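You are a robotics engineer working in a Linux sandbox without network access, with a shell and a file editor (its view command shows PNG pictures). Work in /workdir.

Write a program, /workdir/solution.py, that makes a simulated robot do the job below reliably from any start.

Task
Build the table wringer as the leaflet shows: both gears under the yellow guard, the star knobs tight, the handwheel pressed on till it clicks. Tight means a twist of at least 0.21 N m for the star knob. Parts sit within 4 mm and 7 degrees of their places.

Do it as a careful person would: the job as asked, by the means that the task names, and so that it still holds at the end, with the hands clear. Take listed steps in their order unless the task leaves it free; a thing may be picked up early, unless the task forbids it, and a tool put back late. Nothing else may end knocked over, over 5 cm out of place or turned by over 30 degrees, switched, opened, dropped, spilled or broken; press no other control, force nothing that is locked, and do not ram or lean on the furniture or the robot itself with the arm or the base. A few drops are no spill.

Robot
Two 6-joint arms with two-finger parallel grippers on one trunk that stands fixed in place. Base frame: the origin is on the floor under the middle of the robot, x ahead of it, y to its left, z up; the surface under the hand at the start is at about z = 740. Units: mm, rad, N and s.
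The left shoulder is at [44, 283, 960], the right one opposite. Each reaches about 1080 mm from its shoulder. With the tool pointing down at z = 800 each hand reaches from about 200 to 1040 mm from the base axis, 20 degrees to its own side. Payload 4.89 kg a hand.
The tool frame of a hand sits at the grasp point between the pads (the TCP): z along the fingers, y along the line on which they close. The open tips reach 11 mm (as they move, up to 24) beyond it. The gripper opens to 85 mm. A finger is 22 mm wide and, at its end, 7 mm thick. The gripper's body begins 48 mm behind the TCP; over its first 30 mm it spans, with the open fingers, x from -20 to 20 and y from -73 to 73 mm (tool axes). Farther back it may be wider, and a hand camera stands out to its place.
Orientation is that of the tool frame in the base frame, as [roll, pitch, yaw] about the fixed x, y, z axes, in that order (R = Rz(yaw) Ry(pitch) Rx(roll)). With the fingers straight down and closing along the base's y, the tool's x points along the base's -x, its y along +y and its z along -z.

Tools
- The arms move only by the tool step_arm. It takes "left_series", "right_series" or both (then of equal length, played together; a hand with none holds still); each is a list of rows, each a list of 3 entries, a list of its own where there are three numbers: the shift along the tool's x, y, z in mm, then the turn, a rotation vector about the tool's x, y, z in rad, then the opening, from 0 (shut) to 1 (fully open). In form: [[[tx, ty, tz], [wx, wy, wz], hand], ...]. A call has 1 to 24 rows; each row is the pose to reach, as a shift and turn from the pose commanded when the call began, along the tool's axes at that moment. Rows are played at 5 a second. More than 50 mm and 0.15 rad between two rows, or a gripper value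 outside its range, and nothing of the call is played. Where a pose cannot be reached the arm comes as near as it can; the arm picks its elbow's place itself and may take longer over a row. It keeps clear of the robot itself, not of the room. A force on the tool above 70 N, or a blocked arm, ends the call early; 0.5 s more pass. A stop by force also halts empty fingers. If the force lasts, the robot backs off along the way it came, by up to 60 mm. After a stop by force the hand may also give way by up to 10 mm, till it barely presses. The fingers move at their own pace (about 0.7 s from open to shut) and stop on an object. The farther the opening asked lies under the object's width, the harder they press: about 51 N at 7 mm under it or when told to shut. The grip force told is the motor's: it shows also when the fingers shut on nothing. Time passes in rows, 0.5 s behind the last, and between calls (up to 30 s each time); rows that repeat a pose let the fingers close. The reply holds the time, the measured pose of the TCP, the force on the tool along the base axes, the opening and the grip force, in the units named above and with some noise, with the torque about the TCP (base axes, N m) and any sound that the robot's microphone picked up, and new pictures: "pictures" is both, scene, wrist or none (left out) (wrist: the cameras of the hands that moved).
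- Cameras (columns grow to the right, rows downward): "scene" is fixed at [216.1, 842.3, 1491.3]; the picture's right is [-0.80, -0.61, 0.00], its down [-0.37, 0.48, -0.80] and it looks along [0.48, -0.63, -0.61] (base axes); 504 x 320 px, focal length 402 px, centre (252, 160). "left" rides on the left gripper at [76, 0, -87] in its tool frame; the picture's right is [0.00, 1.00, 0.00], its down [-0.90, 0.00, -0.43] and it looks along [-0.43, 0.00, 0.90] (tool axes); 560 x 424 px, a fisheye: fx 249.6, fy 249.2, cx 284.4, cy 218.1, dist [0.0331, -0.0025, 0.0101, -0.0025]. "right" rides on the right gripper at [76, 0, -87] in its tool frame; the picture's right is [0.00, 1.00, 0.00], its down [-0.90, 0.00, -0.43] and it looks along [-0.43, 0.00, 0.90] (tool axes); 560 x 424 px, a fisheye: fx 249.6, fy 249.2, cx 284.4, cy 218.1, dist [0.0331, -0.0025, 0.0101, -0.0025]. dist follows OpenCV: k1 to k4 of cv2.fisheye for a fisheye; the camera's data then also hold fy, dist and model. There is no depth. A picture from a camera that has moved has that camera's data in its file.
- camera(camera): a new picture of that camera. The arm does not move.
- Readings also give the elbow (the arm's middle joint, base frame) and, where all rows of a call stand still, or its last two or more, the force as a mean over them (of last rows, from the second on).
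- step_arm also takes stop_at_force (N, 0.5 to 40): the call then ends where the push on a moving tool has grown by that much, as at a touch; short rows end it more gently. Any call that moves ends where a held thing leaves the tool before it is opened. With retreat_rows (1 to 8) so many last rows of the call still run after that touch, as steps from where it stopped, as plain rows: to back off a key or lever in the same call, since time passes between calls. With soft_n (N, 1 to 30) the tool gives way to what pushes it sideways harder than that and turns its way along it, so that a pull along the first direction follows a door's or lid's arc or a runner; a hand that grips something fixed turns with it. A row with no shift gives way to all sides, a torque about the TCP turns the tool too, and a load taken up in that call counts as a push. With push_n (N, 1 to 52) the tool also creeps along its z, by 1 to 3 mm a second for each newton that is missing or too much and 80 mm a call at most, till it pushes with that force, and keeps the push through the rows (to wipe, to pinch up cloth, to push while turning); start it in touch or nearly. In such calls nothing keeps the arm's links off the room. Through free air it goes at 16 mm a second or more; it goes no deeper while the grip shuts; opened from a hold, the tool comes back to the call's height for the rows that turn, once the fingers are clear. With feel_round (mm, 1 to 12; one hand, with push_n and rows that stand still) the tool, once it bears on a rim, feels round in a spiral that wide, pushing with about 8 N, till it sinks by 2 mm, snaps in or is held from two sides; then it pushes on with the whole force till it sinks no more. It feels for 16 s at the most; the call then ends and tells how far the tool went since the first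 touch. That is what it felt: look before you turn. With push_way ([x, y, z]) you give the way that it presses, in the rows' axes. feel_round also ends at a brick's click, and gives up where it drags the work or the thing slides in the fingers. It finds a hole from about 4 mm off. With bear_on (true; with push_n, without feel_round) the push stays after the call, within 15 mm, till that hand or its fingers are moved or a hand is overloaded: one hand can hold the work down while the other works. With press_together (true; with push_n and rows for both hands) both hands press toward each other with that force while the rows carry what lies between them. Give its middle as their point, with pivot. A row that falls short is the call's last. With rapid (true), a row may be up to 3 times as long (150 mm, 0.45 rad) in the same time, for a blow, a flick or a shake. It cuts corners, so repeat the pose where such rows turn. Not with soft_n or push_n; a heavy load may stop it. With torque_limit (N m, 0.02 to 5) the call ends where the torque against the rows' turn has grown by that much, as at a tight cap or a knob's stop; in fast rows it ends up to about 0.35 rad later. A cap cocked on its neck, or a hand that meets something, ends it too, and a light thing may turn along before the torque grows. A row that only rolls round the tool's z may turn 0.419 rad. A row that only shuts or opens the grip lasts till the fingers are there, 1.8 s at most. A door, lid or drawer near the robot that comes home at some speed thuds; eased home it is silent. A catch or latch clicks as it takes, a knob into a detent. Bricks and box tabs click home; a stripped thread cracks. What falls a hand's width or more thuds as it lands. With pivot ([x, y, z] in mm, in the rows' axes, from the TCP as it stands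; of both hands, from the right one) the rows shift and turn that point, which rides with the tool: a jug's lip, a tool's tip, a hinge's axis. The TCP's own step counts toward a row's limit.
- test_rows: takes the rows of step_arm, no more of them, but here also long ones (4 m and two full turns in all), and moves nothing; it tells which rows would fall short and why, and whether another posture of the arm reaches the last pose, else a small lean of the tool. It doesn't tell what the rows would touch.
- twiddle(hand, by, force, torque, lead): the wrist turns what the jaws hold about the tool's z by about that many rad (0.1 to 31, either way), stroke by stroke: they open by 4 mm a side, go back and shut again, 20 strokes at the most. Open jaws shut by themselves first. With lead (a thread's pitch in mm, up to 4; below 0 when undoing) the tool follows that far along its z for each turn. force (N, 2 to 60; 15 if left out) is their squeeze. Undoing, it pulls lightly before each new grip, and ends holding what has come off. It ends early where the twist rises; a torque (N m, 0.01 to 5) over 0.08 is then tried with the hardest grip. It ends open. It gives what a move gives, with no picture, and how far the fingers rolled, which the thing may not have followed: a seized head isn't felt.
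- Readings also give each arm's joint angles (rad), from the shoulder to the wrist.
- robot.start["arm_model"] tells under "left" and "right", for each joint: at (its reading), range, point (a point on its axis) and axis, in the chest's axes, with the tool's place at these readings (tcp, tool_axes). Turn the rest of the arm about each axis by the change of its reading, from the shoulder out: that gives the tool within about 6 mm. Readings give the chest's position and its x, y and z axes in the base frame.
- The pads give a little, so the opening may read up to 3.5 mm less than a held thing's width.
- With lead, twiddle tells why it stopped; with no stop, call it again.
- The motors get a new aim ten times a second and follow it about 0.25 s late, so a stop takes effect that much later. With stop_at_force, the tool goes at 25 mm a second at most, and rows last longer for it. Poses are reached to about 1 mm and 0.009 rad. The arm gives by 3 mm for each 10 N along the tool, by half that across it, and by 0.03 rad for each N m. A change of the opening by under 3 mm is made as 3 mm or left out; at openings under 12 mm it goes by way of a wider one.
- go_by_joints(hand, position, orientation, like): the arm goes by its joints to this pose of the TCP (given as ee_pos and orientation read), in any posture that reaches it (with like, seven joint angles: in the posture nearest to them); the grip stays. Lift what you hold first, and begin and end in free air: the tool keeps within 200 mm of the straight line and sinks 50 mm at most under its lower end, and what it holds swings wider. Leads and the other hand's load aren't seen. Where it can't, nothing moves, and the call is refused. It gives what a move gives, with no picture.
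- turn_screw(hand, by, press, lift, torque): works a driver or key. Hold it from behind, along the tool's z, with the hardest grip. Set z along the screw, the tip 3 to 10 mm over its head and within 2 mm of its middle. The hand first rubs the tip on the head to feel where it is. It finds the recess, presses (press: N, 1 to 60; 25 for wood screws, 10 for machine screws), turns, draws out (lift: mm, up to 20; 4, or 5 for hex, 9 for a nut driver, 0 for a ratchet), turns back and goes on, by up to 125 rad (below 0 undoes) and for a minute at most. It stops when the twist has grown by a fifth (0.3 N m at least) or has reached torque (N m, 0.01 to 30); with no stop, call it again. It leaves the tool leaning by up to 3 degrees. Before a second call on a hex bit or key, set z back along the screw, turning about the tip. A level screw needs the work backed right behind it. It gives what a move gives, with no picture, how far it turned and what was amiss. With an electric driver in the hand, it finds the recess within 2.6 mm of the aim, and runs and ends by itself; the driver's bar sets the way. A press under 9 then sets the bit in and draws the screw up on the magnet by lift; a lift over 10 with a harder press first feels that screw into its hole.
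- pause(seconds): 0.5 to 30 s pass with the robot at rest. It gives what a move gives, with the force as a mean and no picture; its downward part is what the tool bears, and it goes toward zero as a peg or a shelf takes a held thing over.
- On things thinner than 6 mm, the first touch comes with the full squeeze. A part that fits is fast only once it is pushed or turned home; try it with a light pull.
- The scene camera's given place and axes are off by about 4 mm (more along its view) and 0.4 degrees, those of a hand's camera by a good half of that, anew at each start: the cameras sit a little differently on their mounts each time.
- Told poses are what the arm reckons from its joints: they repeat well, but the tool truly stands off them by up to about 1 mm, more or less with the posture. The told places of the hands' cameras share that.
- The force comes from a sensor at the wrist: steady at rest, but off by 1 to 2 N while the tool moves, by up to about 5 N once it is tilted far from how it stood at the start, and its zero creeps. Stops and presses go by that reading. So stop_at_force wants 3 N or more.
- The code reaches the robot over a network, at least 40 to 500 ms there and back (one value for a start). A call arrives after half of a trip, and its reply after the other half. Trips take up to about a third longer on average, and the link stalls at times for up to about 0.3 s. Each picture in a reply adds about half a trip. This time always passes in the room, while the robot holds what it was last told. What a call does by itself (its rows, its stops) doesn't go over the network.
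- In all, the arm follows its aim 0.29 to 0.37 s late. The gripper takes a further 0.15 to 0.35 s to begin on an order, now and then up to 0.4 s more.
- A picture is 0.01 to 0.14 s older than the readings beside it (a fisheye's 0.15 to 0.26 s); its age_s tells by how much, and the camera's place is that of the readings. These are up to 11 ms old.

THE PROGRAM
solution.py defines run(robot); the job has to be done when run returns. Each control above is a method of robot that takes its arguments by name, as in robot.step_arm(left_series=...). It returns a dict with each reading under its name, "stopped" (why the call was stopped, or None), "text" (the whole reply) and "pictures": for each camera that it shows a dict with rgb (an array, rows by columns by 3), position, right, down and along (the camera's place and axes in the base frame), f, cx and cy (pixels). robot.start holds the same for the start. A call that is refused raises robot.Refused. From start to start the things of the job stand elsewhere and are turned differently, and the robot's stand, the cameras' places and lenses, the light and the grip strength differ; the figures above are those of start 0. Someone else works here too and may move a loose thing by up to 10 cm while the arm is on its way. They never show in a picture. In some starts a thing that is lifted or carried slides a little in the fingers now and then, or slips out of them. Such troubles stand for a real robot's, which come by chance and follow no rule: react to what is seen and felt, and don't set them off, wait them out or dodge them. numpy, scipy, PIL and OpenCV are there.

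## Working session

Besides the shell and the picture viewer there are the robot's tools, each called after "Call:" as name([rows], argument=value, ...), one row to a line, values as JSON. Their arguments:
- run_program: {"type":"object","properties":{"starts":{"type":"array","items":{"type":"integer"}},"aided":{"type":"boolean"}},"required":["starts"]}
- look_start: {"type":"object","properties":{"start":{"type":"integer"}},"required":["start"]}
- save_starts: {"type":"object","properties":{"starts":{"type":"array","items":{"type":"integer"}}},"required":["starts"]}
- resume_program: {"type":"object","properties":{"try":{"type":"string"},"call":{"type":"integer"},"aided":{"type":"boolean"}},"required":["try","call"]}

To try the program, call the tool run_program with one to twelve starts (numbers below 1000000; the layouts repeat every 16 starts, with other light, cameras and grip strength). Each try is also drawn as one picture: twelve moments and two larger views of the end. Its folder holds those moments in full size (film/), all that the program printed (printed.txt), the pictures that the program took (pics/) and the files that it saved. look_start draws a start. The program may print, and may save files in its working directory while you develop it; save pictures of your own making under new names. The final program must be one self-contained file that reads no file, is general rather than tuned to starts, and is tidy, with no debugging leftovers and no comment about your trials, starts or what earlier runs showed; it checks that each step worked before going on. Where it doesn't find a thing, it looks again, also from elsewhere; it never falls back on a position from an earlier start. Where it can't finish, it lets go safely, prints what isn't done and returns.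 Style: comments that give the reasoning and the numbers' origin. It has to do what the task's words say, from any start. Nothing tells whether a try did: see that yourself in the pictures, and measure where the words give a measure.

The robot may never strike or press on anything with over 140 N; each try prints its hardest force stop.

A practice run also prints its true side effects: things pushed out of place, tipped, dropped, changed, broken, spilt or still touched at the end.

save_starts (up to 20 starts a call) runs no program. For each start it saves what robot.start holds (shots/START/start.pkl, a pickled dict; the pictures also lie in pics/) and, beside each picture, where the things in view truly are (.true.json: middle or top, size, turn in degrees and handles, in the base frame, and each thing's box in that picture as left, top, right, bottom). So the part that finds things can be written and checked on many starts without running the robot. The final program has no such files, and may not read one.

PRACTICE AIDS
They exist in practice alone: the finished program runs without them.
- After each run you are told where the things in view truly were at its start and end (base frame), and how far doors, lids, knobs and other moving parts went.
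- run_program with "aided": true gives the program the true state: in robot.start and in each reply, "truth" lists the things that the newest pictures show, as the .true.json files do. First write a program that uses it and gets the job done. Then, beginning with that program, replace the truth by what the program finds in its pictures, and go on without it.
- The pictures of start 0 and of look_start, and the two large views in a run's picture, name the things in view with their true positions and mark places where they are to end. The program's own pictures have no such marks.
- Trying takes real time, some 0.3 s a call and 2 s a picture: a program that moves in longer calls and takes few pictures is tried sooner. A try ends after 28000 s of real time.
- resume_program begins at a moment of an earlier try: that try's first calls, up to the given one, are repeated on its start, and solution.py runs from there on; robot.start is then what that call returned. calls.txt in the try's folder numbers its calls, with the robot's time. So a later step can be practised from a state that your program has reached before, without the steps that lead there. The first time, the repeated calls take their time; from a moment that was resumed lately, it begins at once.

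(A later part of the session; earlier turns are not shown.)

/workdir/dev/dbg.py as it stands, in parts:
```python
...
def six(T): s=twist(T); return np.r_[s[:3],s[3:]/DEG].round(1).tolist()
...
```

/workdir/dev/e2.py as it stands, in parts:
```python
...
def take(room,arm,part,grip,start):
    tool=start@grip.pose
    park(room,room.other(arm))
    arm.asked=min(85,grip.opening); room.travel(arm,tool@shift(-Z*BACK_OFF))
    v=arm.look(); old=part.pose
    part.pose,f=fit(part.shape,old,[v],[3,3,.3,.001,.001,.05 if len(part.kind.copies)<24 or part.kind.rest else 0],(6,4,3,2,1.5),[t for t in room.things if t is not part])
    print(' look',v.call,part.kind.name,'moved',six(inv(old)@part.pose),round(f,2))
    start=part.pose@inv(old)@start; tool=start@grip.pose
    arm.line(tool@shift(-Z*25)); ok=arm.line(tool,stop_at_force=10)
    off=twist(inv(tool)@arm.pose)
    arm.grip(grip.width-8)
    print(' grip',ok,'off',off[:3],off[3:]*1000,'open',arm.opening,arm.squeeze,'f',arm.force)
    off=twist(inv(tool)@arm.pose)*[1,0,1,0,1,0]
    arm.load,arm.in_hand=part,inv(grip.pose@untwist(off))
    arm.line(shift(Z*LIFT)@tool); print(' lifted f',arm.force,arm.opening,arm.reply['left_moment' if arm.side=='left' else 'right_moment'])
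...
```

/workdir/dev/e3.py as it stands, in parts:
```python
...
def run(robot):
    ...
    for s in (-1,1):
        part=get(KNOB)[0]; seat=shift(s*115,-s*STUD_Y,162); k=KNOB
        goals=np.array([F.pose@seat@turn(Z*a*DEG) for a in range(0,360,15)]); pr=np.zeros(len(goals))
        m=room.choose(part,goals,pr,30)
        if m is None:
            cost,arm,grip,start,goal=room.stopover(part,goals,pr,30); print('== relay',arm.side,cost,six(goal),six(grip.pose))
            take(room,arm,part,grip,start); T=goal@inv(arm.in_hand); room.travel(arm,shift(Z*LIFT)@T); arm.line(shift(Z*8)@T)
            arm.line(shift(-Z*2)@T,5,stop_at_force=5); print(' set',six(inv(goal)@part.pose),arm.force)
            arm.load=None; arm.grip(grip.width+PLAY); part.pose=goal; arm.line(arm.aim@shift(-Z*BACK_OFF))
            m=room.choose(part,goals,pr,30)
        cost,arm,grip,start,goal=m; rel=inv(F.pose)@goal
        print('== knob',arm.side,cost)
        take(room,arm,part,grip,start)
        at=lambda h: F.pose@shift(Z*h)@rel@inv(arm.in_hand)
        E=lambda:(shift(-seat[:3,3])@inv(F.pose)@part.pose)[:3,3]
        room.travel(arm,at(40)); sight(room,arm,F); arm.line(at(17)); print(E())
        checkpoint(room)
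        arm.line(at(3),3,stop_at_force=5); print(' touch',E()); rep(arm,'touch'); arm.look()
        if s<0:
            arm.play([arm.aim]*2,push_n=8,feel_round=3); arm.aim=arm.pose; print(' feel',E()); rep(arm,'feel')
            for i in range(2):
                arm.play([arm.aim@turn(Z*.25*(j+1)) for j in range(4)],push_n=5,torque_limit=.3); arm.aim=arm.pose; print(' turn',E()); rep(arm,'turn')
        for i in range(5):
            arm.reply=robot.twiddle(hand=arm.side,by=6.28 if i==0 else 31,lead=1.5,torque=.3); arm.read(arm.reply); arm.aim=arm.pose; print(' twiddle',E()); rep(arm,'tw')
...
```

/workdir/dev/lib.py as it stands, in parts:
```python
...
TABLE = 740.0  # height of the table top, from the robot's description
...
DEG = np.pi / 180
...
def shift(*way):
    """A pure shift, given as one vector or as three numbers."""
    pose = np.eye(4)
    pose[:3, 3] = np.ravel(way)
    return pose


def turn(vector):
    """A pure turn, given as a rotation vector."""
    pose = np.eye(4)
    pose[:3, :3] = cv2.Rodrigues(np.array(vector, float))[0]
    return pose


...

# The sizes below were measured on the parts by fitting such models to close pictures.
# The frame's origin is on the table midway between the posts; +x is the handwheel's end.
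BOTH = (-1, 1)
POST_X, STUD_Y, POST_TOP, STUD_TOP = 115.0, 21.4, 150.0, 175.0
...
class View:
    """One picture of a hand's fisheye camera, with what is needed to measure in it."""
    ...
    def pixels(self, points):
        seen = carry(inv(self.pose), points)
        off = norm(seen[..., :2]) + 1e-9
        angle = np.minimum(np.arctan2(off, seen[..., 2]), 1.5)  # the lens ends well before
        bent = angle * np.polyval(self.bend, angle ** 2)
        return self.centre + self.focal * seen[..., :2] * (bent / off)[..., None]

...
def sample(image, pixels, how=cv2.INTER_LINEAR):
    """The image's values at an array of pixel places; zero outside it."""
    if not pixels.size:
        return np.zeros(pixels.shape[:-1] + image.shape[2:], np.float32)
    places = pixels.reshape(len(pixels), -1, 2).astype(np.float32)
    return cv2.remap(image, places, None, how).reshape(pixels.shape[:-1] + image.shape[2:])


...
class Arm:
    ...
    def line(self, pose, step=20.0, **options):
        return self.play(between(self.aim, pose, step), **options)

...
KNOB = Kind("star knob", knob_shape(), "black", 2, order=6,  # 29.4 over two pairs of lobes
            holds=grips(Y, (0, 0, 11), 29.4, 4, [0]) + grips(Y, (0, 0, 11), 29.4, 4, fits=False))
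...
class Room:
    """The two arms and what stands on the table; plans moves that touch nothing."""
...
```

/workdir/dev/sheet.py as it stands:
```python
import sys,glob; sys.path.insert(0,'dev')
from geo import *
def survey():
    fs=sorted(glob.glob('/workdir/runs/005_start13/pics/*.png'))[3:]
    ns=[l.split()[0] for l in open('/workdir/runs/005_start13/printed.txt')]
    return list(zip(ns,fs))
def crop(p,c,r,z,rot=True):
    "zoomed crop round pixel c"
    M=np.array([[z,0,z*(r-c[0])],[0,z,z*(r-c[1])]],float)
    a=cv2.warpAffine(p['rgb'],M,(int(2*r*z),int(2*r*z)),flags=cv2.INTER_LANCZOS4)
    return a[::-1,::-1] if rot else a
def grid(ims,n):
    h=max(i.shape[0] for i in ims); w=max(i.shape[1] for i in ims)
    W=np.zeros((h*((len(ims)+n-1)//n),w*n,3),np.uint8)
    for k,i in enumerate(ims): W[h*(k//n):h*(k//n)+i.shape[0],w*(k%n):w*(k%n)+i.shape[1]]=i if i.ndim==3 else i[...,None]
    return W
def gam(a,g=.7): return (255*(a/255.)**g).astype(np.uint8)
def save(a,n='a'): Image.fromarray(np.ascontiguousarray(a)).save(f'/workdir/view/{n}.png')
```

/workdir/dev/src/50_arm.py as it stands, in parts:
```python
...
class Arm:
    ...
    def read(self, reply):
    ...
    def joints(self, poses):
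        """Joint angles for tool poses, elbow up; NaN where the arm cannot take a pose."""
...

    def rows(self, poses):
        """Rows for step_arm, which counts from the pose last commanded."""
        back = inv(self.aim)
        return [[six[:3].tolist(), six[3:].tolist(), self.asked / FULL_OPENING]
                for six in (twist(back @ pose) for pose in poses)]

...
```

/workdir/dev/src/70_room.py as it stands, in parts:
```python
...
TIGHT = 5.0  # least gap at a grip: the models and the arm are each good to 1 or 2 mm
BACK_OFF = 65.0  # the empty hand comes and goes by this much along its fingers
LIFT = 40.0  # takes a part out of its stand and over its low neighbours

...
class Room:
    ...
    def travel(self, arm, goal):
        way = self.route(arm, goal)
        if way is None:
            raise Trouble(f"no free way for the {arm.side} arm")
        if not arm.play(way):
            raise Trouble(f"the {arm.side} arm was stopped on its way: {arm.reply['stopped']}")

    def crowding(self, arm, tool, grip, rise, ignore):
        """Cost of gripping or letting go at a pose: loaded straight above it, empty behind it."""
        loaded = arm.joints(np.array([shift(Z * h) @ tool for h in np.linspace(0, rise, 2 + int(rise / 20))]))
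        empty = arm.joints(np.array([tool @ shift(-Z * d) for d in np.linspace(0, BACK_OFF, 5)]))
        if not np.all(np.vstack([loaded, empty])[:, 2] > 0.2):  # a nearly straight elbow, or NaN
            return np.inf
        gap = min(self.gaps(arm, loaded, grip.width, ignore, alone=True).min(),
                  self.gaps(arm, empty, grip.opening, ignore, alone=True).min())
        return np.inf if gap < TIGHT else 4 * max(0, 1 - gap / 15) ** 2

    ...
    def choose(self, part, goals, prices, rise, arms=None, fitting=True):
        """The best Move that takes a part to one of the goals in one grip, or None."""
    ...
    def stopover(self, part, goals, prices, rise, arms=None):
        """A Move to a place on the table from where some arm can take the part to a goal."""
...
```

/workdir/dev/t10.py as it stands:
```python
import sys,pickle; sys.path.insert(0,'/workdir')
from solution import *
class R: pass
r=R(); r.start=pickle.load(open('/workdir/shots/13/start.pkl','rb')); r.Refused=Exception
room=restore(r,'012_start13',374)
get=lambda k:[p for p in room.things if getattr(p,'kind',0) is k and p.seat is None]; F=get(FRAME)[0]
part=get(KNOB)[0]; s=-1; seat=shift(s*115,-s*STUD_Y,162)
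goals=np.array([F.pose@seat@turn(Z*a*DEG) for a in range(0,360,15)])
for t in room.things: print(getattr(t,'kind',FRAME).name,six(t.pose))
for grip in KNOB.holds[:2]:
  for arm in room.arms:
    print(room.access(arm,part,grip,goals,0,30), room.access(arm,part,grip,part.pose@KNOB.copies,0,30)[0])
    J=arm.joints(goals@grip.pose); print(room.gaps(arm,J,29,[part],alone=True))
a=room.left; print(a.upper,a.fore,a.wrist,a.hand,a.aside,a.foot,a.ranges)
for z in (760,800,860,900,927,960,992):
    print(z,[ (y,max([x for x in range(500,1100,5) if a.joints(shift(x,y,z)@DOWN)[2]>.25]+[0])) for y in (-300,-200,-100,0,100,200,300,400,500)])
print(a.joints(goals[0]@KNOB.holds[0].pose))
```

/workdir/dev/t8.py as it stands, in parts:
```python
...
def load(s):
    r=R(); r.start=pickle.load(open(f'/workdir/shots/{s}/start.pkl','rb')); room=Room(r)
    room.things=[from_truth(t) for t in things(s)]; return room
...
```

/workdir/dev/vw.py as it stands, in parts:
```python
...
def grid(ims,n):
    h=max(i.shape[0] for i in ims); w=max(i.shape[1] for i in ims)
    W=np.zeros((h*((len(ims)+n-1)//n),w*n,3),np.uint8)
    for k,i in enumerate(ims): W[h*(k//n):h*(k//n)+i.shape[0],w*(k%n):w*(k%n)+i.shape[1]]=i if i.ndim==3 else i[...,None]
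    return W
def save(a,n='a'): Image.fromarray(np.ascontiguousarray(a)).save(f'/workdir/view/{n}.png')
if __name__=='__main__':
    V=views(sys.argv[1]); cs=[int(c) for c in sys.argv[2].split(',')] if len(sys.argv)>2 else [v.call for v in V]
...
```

```bash
cd /workdir/dev; python - <<'E'
s=open('src/70_room.py').read()
s=s.replace("""        empty = arm.joints(np.array([tool @ shift(-Z * d) for d in np.linspace(0, BACK_OFF, 5)]))
""","""        empty = arm.joints(np.linspace(tool, arm.behind(tool), 5))
""").replace("BACK_OFF = 65.0  # the empty hand comes and goes by this much along its fingers\n","")
open('src/70_room.py','w').write(s)
s=open('src/50_arm.py').read()
s=s.replace('''    def rows(self, poses):''','''    def behind(self, tool):
        """From where the empty hand comes to a grip: 65 mm back along its fingers, if in reach."""
        for distance in (65, 50, 35):
            pose = tool @ shift(-Z * distance)
            if self.joints(pose)[2] > 0.3:
                break
        return pose

    def rows(self, poses):''')
open('src/50_arm.py','w').write(s)
for f in('e2.py','e3.py'):
    s=open(f).read()
    s=s.replace("tool@shift(-Z*BACK_OFF)","arm.behind(tool)").replace("arm.aim@shift(-Z*BACK_OFF)","arm.behind(arm.aim)").replace("room.travel(arm,at(40)); sight","room.travel(arm,at(30)); sight")
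    open(f,'w').write(s)
E
./build.sh dbg.py e2.py e3.py; sed -i '/^for t in/,$d' t10.py; cat >> t10.py <<'E'
for s in BOTH:
    part=get(KNOB)[s>0]; goals=np.array([F.pose@shift(s*115,-s*STUD_Y,162)@turn(Z*a*DEG) for a in range(0,360,15)])
    m=room.choose(part,goals,np.zeros(24),30); print(m and (m.cost,m.arm.side))
    m=room.stopover(part,goals,np.zeros(24),30); print(m and (m.cost,m.arm.side,six(m.goal)))
E
python t10.py
```

```text
1057 ../solution.py
(np.float64(2.134493116413992), 'left')
(np.float64(2.410966664032192), 'left', [775.0, 200.0, 740.0, 0.0, 0.0, 180.0])
None
(np.float64(2.568451708633478), 'left', [600.0, 280.0, 740.0, 0.0, 0.0, 180.0])
```

Call:
resume_program(try="012_start13", call=374, aided=true)

```text
start 13: the program ran to its end; ended at 1159 s after 58 calls; force stops 0; side effects: none; picture: runs/014_start13/film.png
truly, at the start (base frame, mm): wringer frame middle [851.0, -24.0, 827.0], turned -87.0 degrees; drip pan middle [938.0, 333.0, 748.0], turned -14.0 degrees; bronze bearing block middle [829.0, 245.0, 750.0], turned 141.0 degrees; black pressure block middle [784.0, -543.0, 754.0], turned -157.0 degrees; red spring middle [687.0, 231.0, 750.0], turned -79.0 degrees; bronze bearing block middle [1015.0, -16.0, 750.0], turned -122.0 degrees; black pressure block middle [723.0, -444.0, 754.0], turned 1.0 degrees; red spring middle [619.0, 224.0, 750.0], turned -4.0 degrees; cream roller middle [695.0, -7.0, 766.0], turned -1.0 degrees; blue roller middle [632.0, 7.0, 766.0], turned -1.0 degrees; feed board middle [937.0, -295.0, 756.0], turned 3.0 degrees; feed board middle [941.0, -385.0, 756.0], turned 3.0 degrees; yellow gear guard middle [972.0, 160.0, 784.0], turned -6.0 degrees; top bar middle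 [828.0, 489.0, 746.0], turned -161.0 degrees; star knob middle [769.0, 209.0, 749.0], turned 135.0 degrees; star knob middle [641.0, 531.0, 749.0], turned 71.0 degrees
truly, at the end (base frame, mm): wringer frame middle [851.0, -24.0, 827.0], turned -87.0 degrees; drip pan middle [851.0, -39.0, 762.0], turned -87.0 degrees; cream roller middle [852.0, -42.0, 805.0], turned 1.0 degrees; feed board middle [937.0, -295.0, 756.0], turned 3.0 degrees; feed board middle [941.0, -385.0, 756.0], turned 3.0 degrees; yellow gear guard middle [844.0, 102.0, 822.0], turned -87.0 degrees; top bar middle [852.0, -39.0, 896.0], turned 93.0 degrees; star knob middle [867.0, 77.0, 911.0], turned 142.0 degrees; star knob middle [692.0, 315.0, 749.0], turned 60.0 degrees; red handwheel middle [699.0, -280.0, 793.0], turned 179.0 degrees; wheel stand middle [697.0, -267.0, 752.0], turned -91.0 degrees; board rest middle [939.0, -340.0, 746.0], turned -87.0 degrees; roller rest middle [664.0, -5.0, 747.0], turned -90.0 degrees; wringer leaflet middle [1164.0, 31.0, 873.0], turned -93.0 degrees
740.0, 0.0, 0.0, 180.0] [-7.0, 0.0, 30.3, 177.3, -0.0, 31.3]
 look 398 star knob moved [0.3, -0.2, 0.0, -0.0, -0.0, 0.2] 0.89
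 grip True off [-0.74  0.64 -1.12] [-3.39  3.93  4.9 ] open 31.6 41.2 f [ 0.  -0.2  1.1]
 lifted f [ 0.  -0.3  0.2] 31.6 [0.0, -0.08, -0.03]
 set [-0.9, -0.6, 0.3, 0.0, -0.1, -0.2] [-0.5 -0.6  3.6]
== knob right 1.801465749085367
 look 410 star knob moved [1.4, -0.7, 0.0, 0.0, -0.0, 0.3] 0.08
 grip True off [1.44 2.01 0.04] [-3.59  2.    1.57] open 21.6 0.0 f [-0.8  0.2  0.9]
 lifted f [-0.2  0.2  0.1] 21.6 [-0.02, -0.02, -0.01]
 sight 417 frame [1.2, 0.2, -0.3, 0.0, -0.0, 0.2] 0.63 hand [-0.1, 0.0, 0.1, 0.0, 0.0, 0.0] 0.05
[-0.8  -0.73 17.3 ]
[checkpoint 418 t 858.0 ]
 touch [-0.72 -0.93  3.1 ]
touch p [834.4, -156.4, 932.7] o [-3.138, 0.0, -2.297] f [-0.6, 0.2, 0.7] m [-0.03, -0.08, 0.01] op 21.6 0.1 stop None {'t': 859.9}
 twiddle [-0.4  -0.15  2.69]
tw p [837.2, -154.4, 932.3] o [3.138, -0.003, 0.852] f [-1.0, 0.5, 0.3] m [-0.08, -0.14, 0.01] op 12.7 0.1 stop None {'t': 880.8, 'fingers rolled': 6.283, 'strokes': 3}
   truth [-115.88   22.15  171.16] 0 142.0 [902.0, 921.0]
   truth [-363.43 -139.1     9.19] 0 60.0 [740.0, 759.0]
 twiddle [0.96 0.62 2.6 ]
tw p [836.6, -155.3, 932.2] o [3.136, 0.004, 1.81] f [-1.1, 0.2, 0.4] m [-0.02, -0.13, 0.01] op 12.7 0.1 stop None {'t': 951.2, 'fingers rolled': 11.624, 'strokes': 8}
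   truth [-115.88   22.15  171.16] 0 142.0 [902.0, 921.0]
   truth [-363.43 -139.1     9.19] 0 60.0 [740.0, 759.0]
 twiddle [-0.51 -0.05  1.58]
tw p [837.4, -154.6, 931.2] o [3.136, -0.009, 0.587] f [-1.1, 0.0, 0.1] m [0.01, -0.16, 0.0] op 12.7 0.2 stop None {'t': 1016.4, 'fingers rolled': 16.93, 'strokes': 6}
   truth [-115.88   22.15  171.16] 0 142.0 [902.0, 921.0]
   truth [-363.43 -139.1     9.19] 0 60.0 [740.0, 759.0]
 twiddle [0.63 1.32 1.69]
tw p [837.1, -155.2, 931.3] o [-3.14, -0.002, 2.103] f [-0.5, 0.2, 0.3] m [-0.04, -0.07, 0.01] op 12.7 0.0 stop it turns too hard, or the strokes slip, at about 0.17 N m {'t': 1093.1, 'fingers rolled': 7.33, 'strokes': 9}
   truth [-115.88   22.15  171.16] 0 142.0 [902.0, 921.0]
   truth [-363.43 -139.1     9.19] 0 60.0 [740.0, 759.0]
 twiddle [-0.12 -0.27  1.91]
tw p [837.6, -154.8, 931.5] o [-3.137, 0.007, 0.721] f [-0.4, 0.1, 0.5] m [-0.02, -0.04, 0.01] op 12.7 0.3 stop None {'t': 1155.9, 'fingers rolled': 17.104, 'strokes': 6}
   truth [-115.88   22.15  171.16] 0 142.0 [902.0, 921.0]
   truth [-363.43 -139.1     9.19] 0 60.0 [740.0, 759.0]
[checkpoint 432 t 1158.0 ]
```

```bash
cd /workdir; head -c 5000 runs/014_start13/printed.txt; cd dev; python vw.py 014_start13
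```

```text
== knob left 2.134493116413992
 look 376 star knob moved [0.5, -0.5, 0.1, -0.0, -0.0, -0.4] 0.66
 grip True off [-0.2   0.09  0.19] [0.41 0.   2.79] open 31.6 41.5 f [-0.2 -0.1  0.9]
 lifted f [-0.2 -0.5 -0.4] 31.6 [0.07, -0.08, 0.02]
 sight 382 frame [-0.2, -0.6, 0.3, -0.0, 0.0, -0.0] 0.6 hand [-0.6, -0.1, 0.5, -0.0, 0.2, -0.0] 0.33
[-0.39  0.1  17.18]
[checkpoint 383 t 639.0 ]
 touch [0.27 0.61 6.48]
touch p [866.9, 76.6, 936.0] o [3.14, -0.004, -2.305] f [-0.4, -0.4, 0.7] m [0.01, -0.11, 0.01] op 31.6 41.7 stop stopped in row 5 (left hand): the force on the tool changed by as much as was asked; the commanded pose now lies on the row's line, as far along as the tool got {'t': 641.0}
 feel [0.27 0.62 6.38]
feel p [867.0, 76.7, 935.9] o [3.14, -0.009, -2.299] f [-4.2, -0.5, 2.6] m [0.0, 0.01, 0.05] op 31.6 41.9 stop stopped in row 2 (left hand): it sank and bears again, or is held from two sides; the commanded pose is now the measured one {'t': 647.3, 'the left tool went since the first touch': [0.2, 0.0, -0.1]}
 turn [0.47 0.82 6.18]
turn p [867.0, 76.7, 935.7] o [-3.14, -0.009, 2.99] f [-3.8, -1.5, 4.1] m [0.4, -0.07, 0.04] op 31.6 42.3 stop None {'t': 649.0}
 turn [0.88 0.77 5.98]
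turn p [866.9, 76.7, 935.5] o [-3.14, 0.0, 1.986] f [-3.3, -0.4, 4.5] m [0.21, 0.0, 0.05] op 31.6 41.8 stop None {'t': 650.6}
 twiddle [1.63 0.91 5.18]
tw p [867.3, 76.2, 934.7] o [-3.129, 0.005, 1.988] f [0.1, 0.0, 0.4] m [-0.01, -0.04, -0.01] op 47.5 0.0 stop None {'t': 680.5, 'fingers rolled': 6.283, 'strokes': 4}
   truth [-114.77   22.04  175.84] 0 53.0 [907.0, 926.0]
   truth [-580.27 -179.27    8.9 ] 0 71.0 [740.0, 759.0]
 twiddle [0.9  0.04 3.89]
tw p [867.1, 76.7, 933.4] o [3.138, 0.012, 0.239] f [-0.1, -0.4, 0.4] m [0.05, -0.07, 0.02] op 47.2 0.0 stop None {'t': 750.5, 'fingers rolled': 17.453, 'strokes': 7}
   truth [-114.77   22.04  172.84] 0 131.0 [904.0, 923.0]
   truth [-580.27 -179.27    8.9 ] 0 71.0 [740.0, 759.0]
 twiddle [1.21 0.6  2.58]
tw p [867.1, 76.5, 932.1] o [-3.131, 0.002, 1.696] f [0.3, -0.3, 0.6] m [0.03, -0.01, 0.02] op 46.7 0.1 stop the twist at the wrist rose to the torque asked for {'t': 813.2, 'fingers rolled': 11.624, 'strokes': 6}
   truth [-114.77   22.04  170.84] 0 142.0 [902.0, 921.0]
   truth [-580.27 -179.27    8.9 ] 0 71.0 [740.0, 759.0]
, 0.426, 1.51, 1.566, -1.197]
left_elbow: [423.9, 320.9, 1155.0]
right_ee_pos: [560.2, -379.9, 1039.5]
right_orientation: [-3.141, 0.002, -3.136]
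right_contact_force: [-0.2, -0.4, 0.6]
right_mean force: [-0.27, -0.48, 0.62]
right_moment: [0.07, -0.02, 0.01]
right_opening: 27.5
right_gripper_force: 0.1
right_joint angles: [-0.19, 0.012, 0.0, 1.826, 1.84, 1.571, -0.195]
right_elbow: [66.9, -413.9, 1385.0]
chest position: [0.1, -0.0, 960.0]
chest axes: [[1.0, 0.0, 0.0], [0.0, 1.0, 0.0], [0.0, 0.0, 1.0]]
fingers rolled: 11.624
strokes: 6
stopped: the twist at the wrist rose to the torque asked for
[checkpoint 396 t 814.9 ]
== relay left 2.568446810593881 [600.0, 280.0, 740.0, 0.0, 0.0, 180.0] [-7.0, 0.0, 30.3, 177.3, -0.0, 31.3]
 look 398 star knob moved [0.3, -0.2, 0.0, -0.0, -0.0, 0.2] 0.89
 grip True off [-0.74  0.64 -1.12] [-3.39  3.93  4.9 ] open 31.6 41.2 f [ 0.  -0.2  1.1]
 lifted f [ 0.  -0.3  0.2] 31.6 [0.0, -0.08, -0.03]
 set [-0.9, -0.6, 0.3, 0.0, -0.1, -0.2] [-0.5 -0.6  3.6]
== knob right 1.801465749085367
 look 410 star knob moved [1.4, -0.7, 0.0, 0.0, -0.0, 0.3] 0.08
 grip True off [1.44 2.01 0.04] [-3.59  2.    1.57] open 21.6 0.0 f [-0.8  0.2  0.9]
 lifted f [-0.2  0.2  0.1] 21.6 [-0.02, -0.02, -0.01]
 sight 417 frame [1.2, 0.2, -0.3, 0.0, -0.0, 0.2] 0.63 hand [-0.1, 0.0, 0.1, 0.0, 0.0, 0.0] 0.05
[-0.8  -0.73 17.3 ]
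[checkpoint 418 t 858.0 ]
 touch [-0.72 -0.93  3.1 ]
touch p [834.4, -156.4, 932.7] o [-3.138, 0.0, -2.297] f [-0.6, 0.2, 0.7] m [-0.03, -0.08, 0.01] op 21.6 0.1 stop None {'t': 859.9}
 twiddle [-0.4  -0.15  2.69]
tw p [837.2, -154.4, 932.3] o [3.138, -0.003, 0.852] f [-1.0, 0.5, 0.3] m [-0.08, -0.14, 0.01] op 12.7 0.1 stop None {'t': 880.8, 'fingers rolled': 6.283, 'strokes': 3}
   truth [-115.88   22.15  171.16] 0 142.0 [902.0, 921.0]
   truth [-363.43 -139.1     9.19] 0 60.0 [740.0, 759.0]
 twiddle [0.96 0.62 2.6 ]
tw p [836.6, -155.3, 932.2] o [3.136, 0.004, 1.81] f [-1.1, 0.2, 0.4] m [-0.02, -0.13, 0.01] op 12.7 0.1 stop None {'t': 951.2, 'fingers rolled': 11.624, 'strokes': 8}
   truth [-115.88   22.15  171.16] 0 142.0 [902.0, 921.0]
   truth [-363.43 -139.1     9.19] 0 60.0 [740.0, 759.0]
 twiddle [-0.51 -0.05  1.58]
tw p [837.4, -154.6, 931.2] o [3.136, -0.009, 0.587] f [-1.1, 0.0, 0.1] m [0.01, -0.16, 0.0] op 12.7 0.2 stop None {'t': 1016.4, 'fingers rolled': 16.93, 'strokes': 6}
   truth [-115.88   22.15  171.16] 0 142.0 [902.0, 921.0]
   truth [-363.43 -139.1     9.19] 0 60.0 [740.0, 759.0]
 twiddle [0.63 1.32 1.69]
tw p [837.1, -155.2, 931.3] o [-3.14, -0.002, 2.103] f [-0.5, 0.2, 0.3] m [-0.04, -0.07, 0.01] op 12.7 0.0 stop it turns too hard, or the strokes slip, at about 0.17 N m {'t': 1093.1, 'fingers rolled': 7.33[376, 382, 385, 390, 392, 394, 396, 398, 410, 417, 420, 422, 424, 426, 428, 430, 432]
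```

View /workdir/view/a.png

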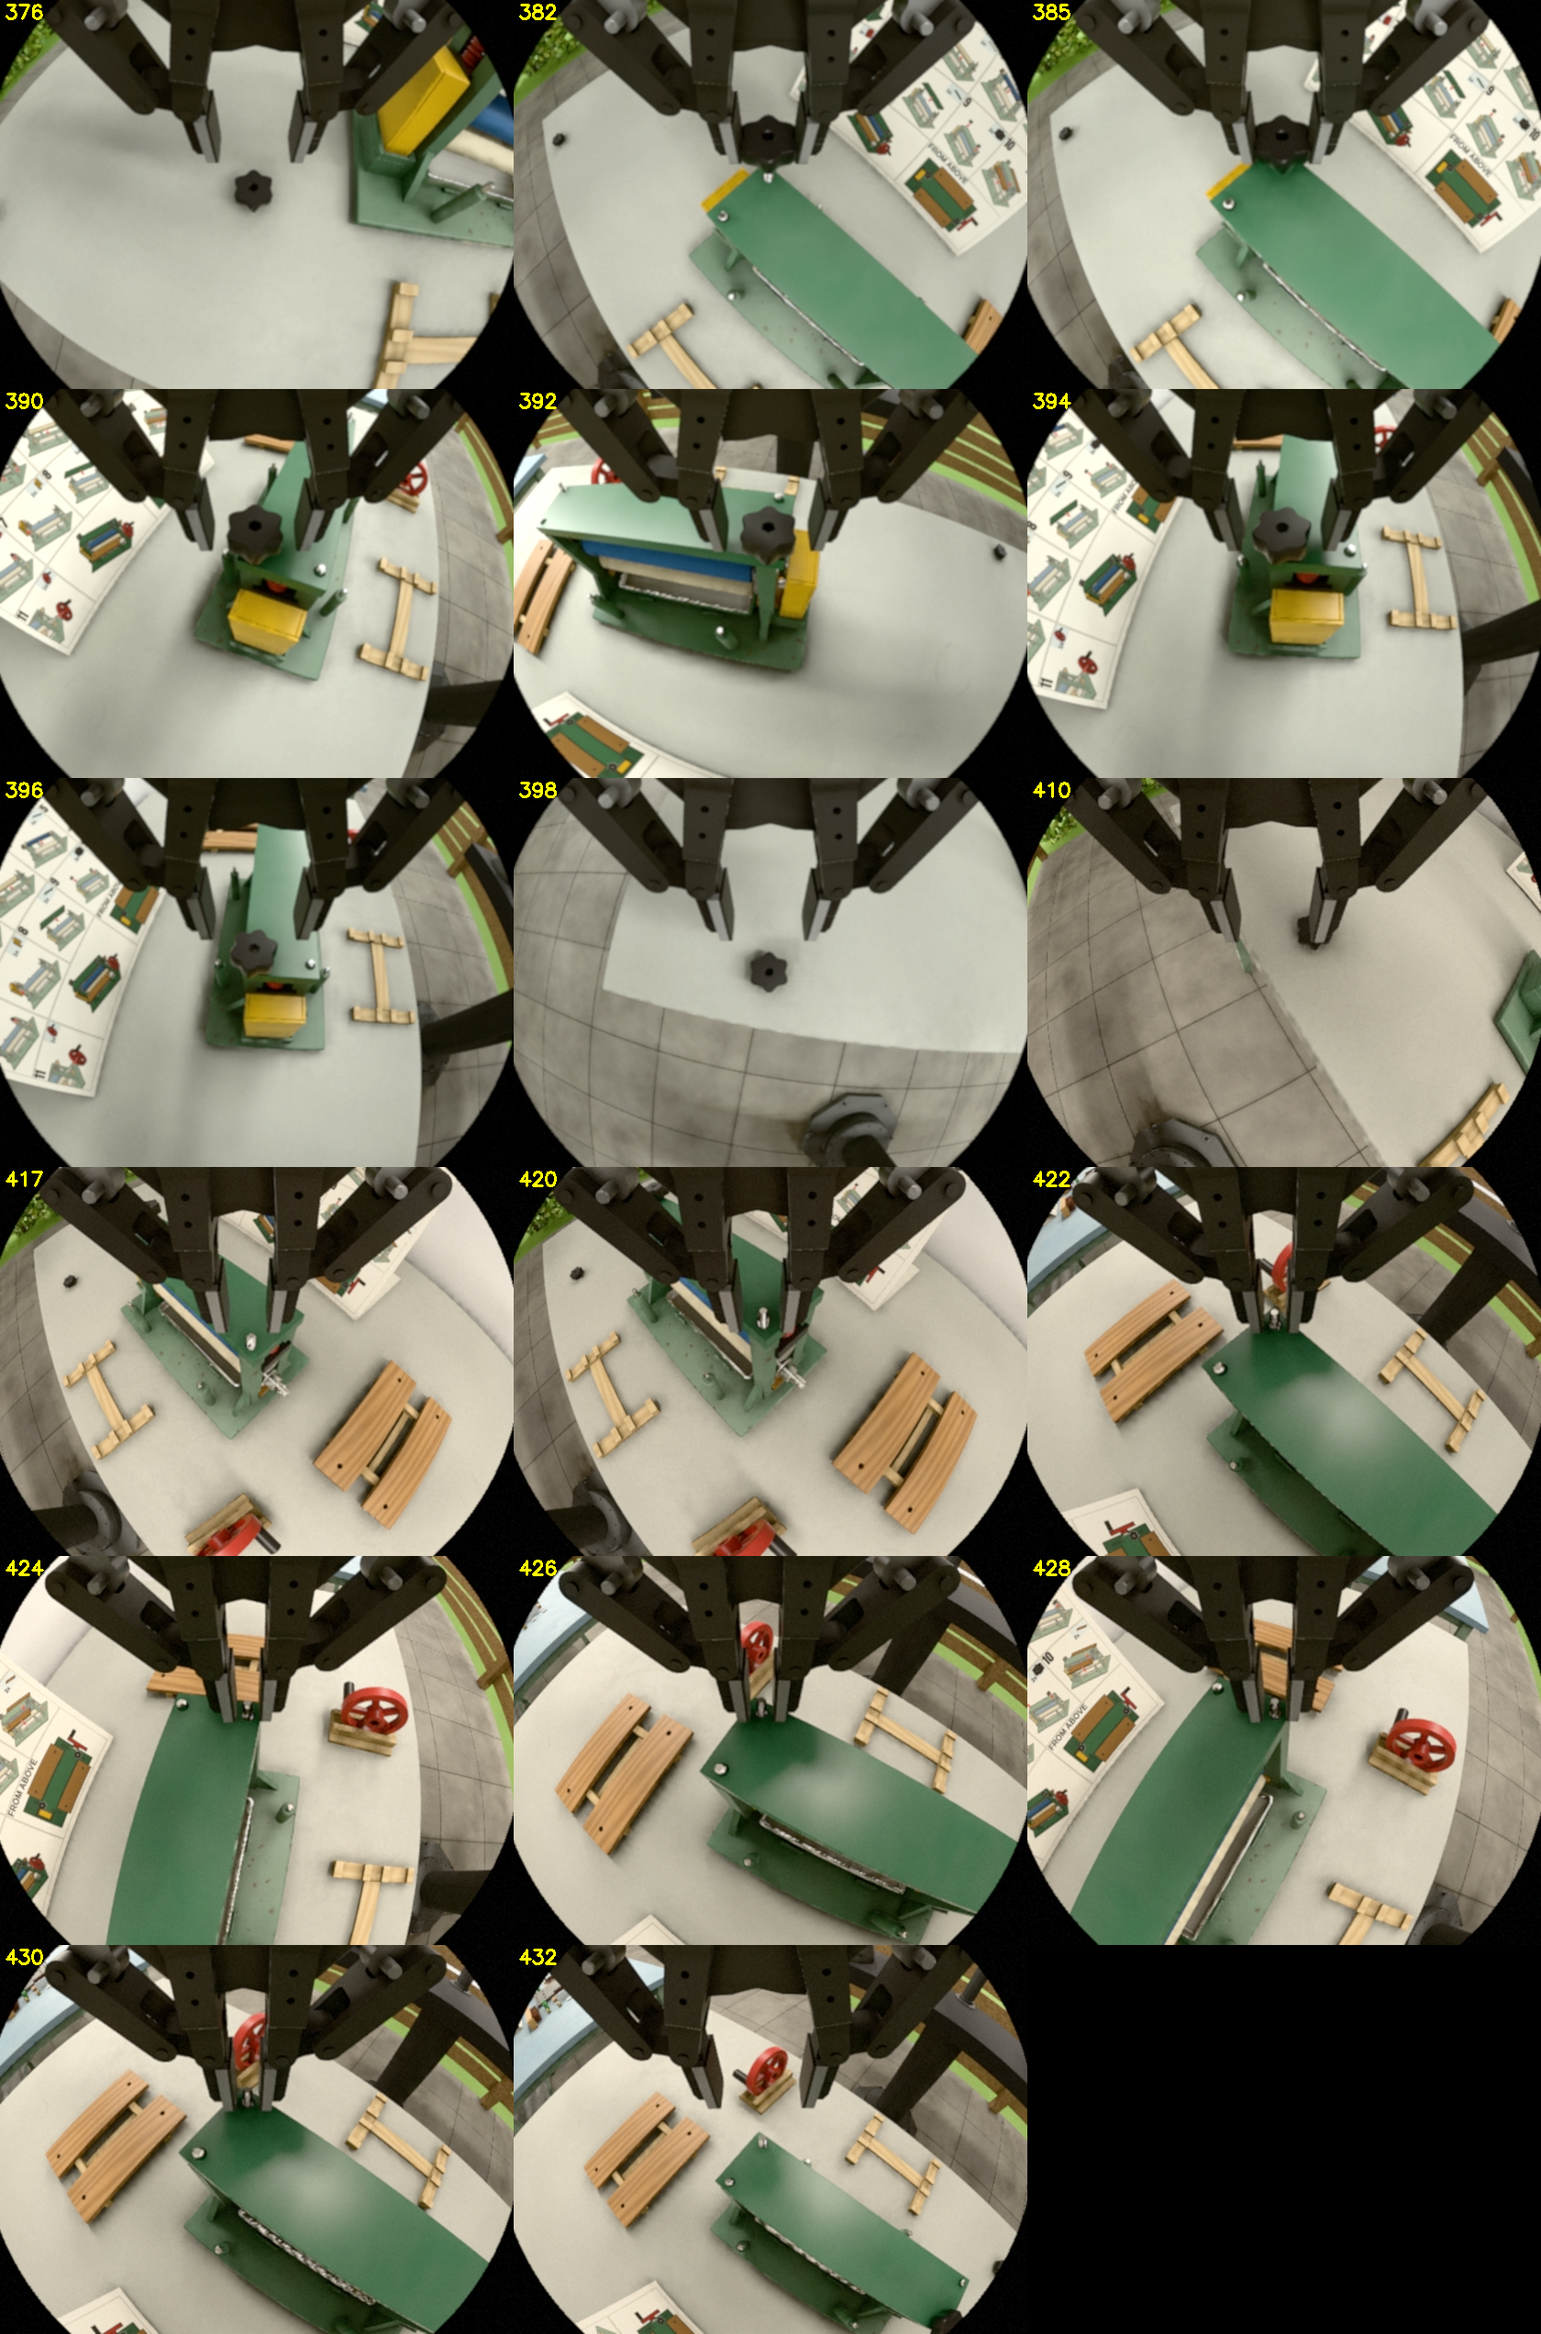

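```bash
cd /workdir/dev; cat > t11.py <<'E'
from vw import *
from lay import things
class R: pass
def start(s):
    r=R(); r.start=pickle.load(open(f'/workdir/shots/{s}/start.pkl','rb')); room=Room(r)
    return room,[View(r.start['pictures'][a.side],a) for a in room.arms]
def top(v,z=TABLE,k=4,xs=(400,1200),ys=(-800,900)):
    gx,gy=np.meshgrid(np.arange(xs[1],xs[0],-k),np.arange(ys[1],ys[0],-k),indexing='ij')
    P=np.dstack([gx,gy,np.full(gx.shape,z)]).astype(float); px=v.pixels(P)
    return sample(v.smooth,px),sample(v.clear,px)>.99
if __name__=='__main__':
    ims=[]
    for s in range(16):
        room,V=start(s); (a,m),(b,n)=top(V[0]),top(V[1])
        m[:,225:]&=~n[:,225:]; im=np.where(m[...,None],a,b*n[...,None]).astype(np.uint8).copy()
        for x in(500,600,700): cv2.line(im,(0,(1200-x)//4),(12,(1200-x)//4),(255,0,0)); cv2.line(im,(200,(1200-x)//4),(204,(1200-x)//4),(255,0,0))
        cv2.putText(im,str(s),(5,20),0,.6,(255,255,0),2); ims.append(im)
    save(grid(ims,4))
E
python t11.py
```

```text
(no output)
```

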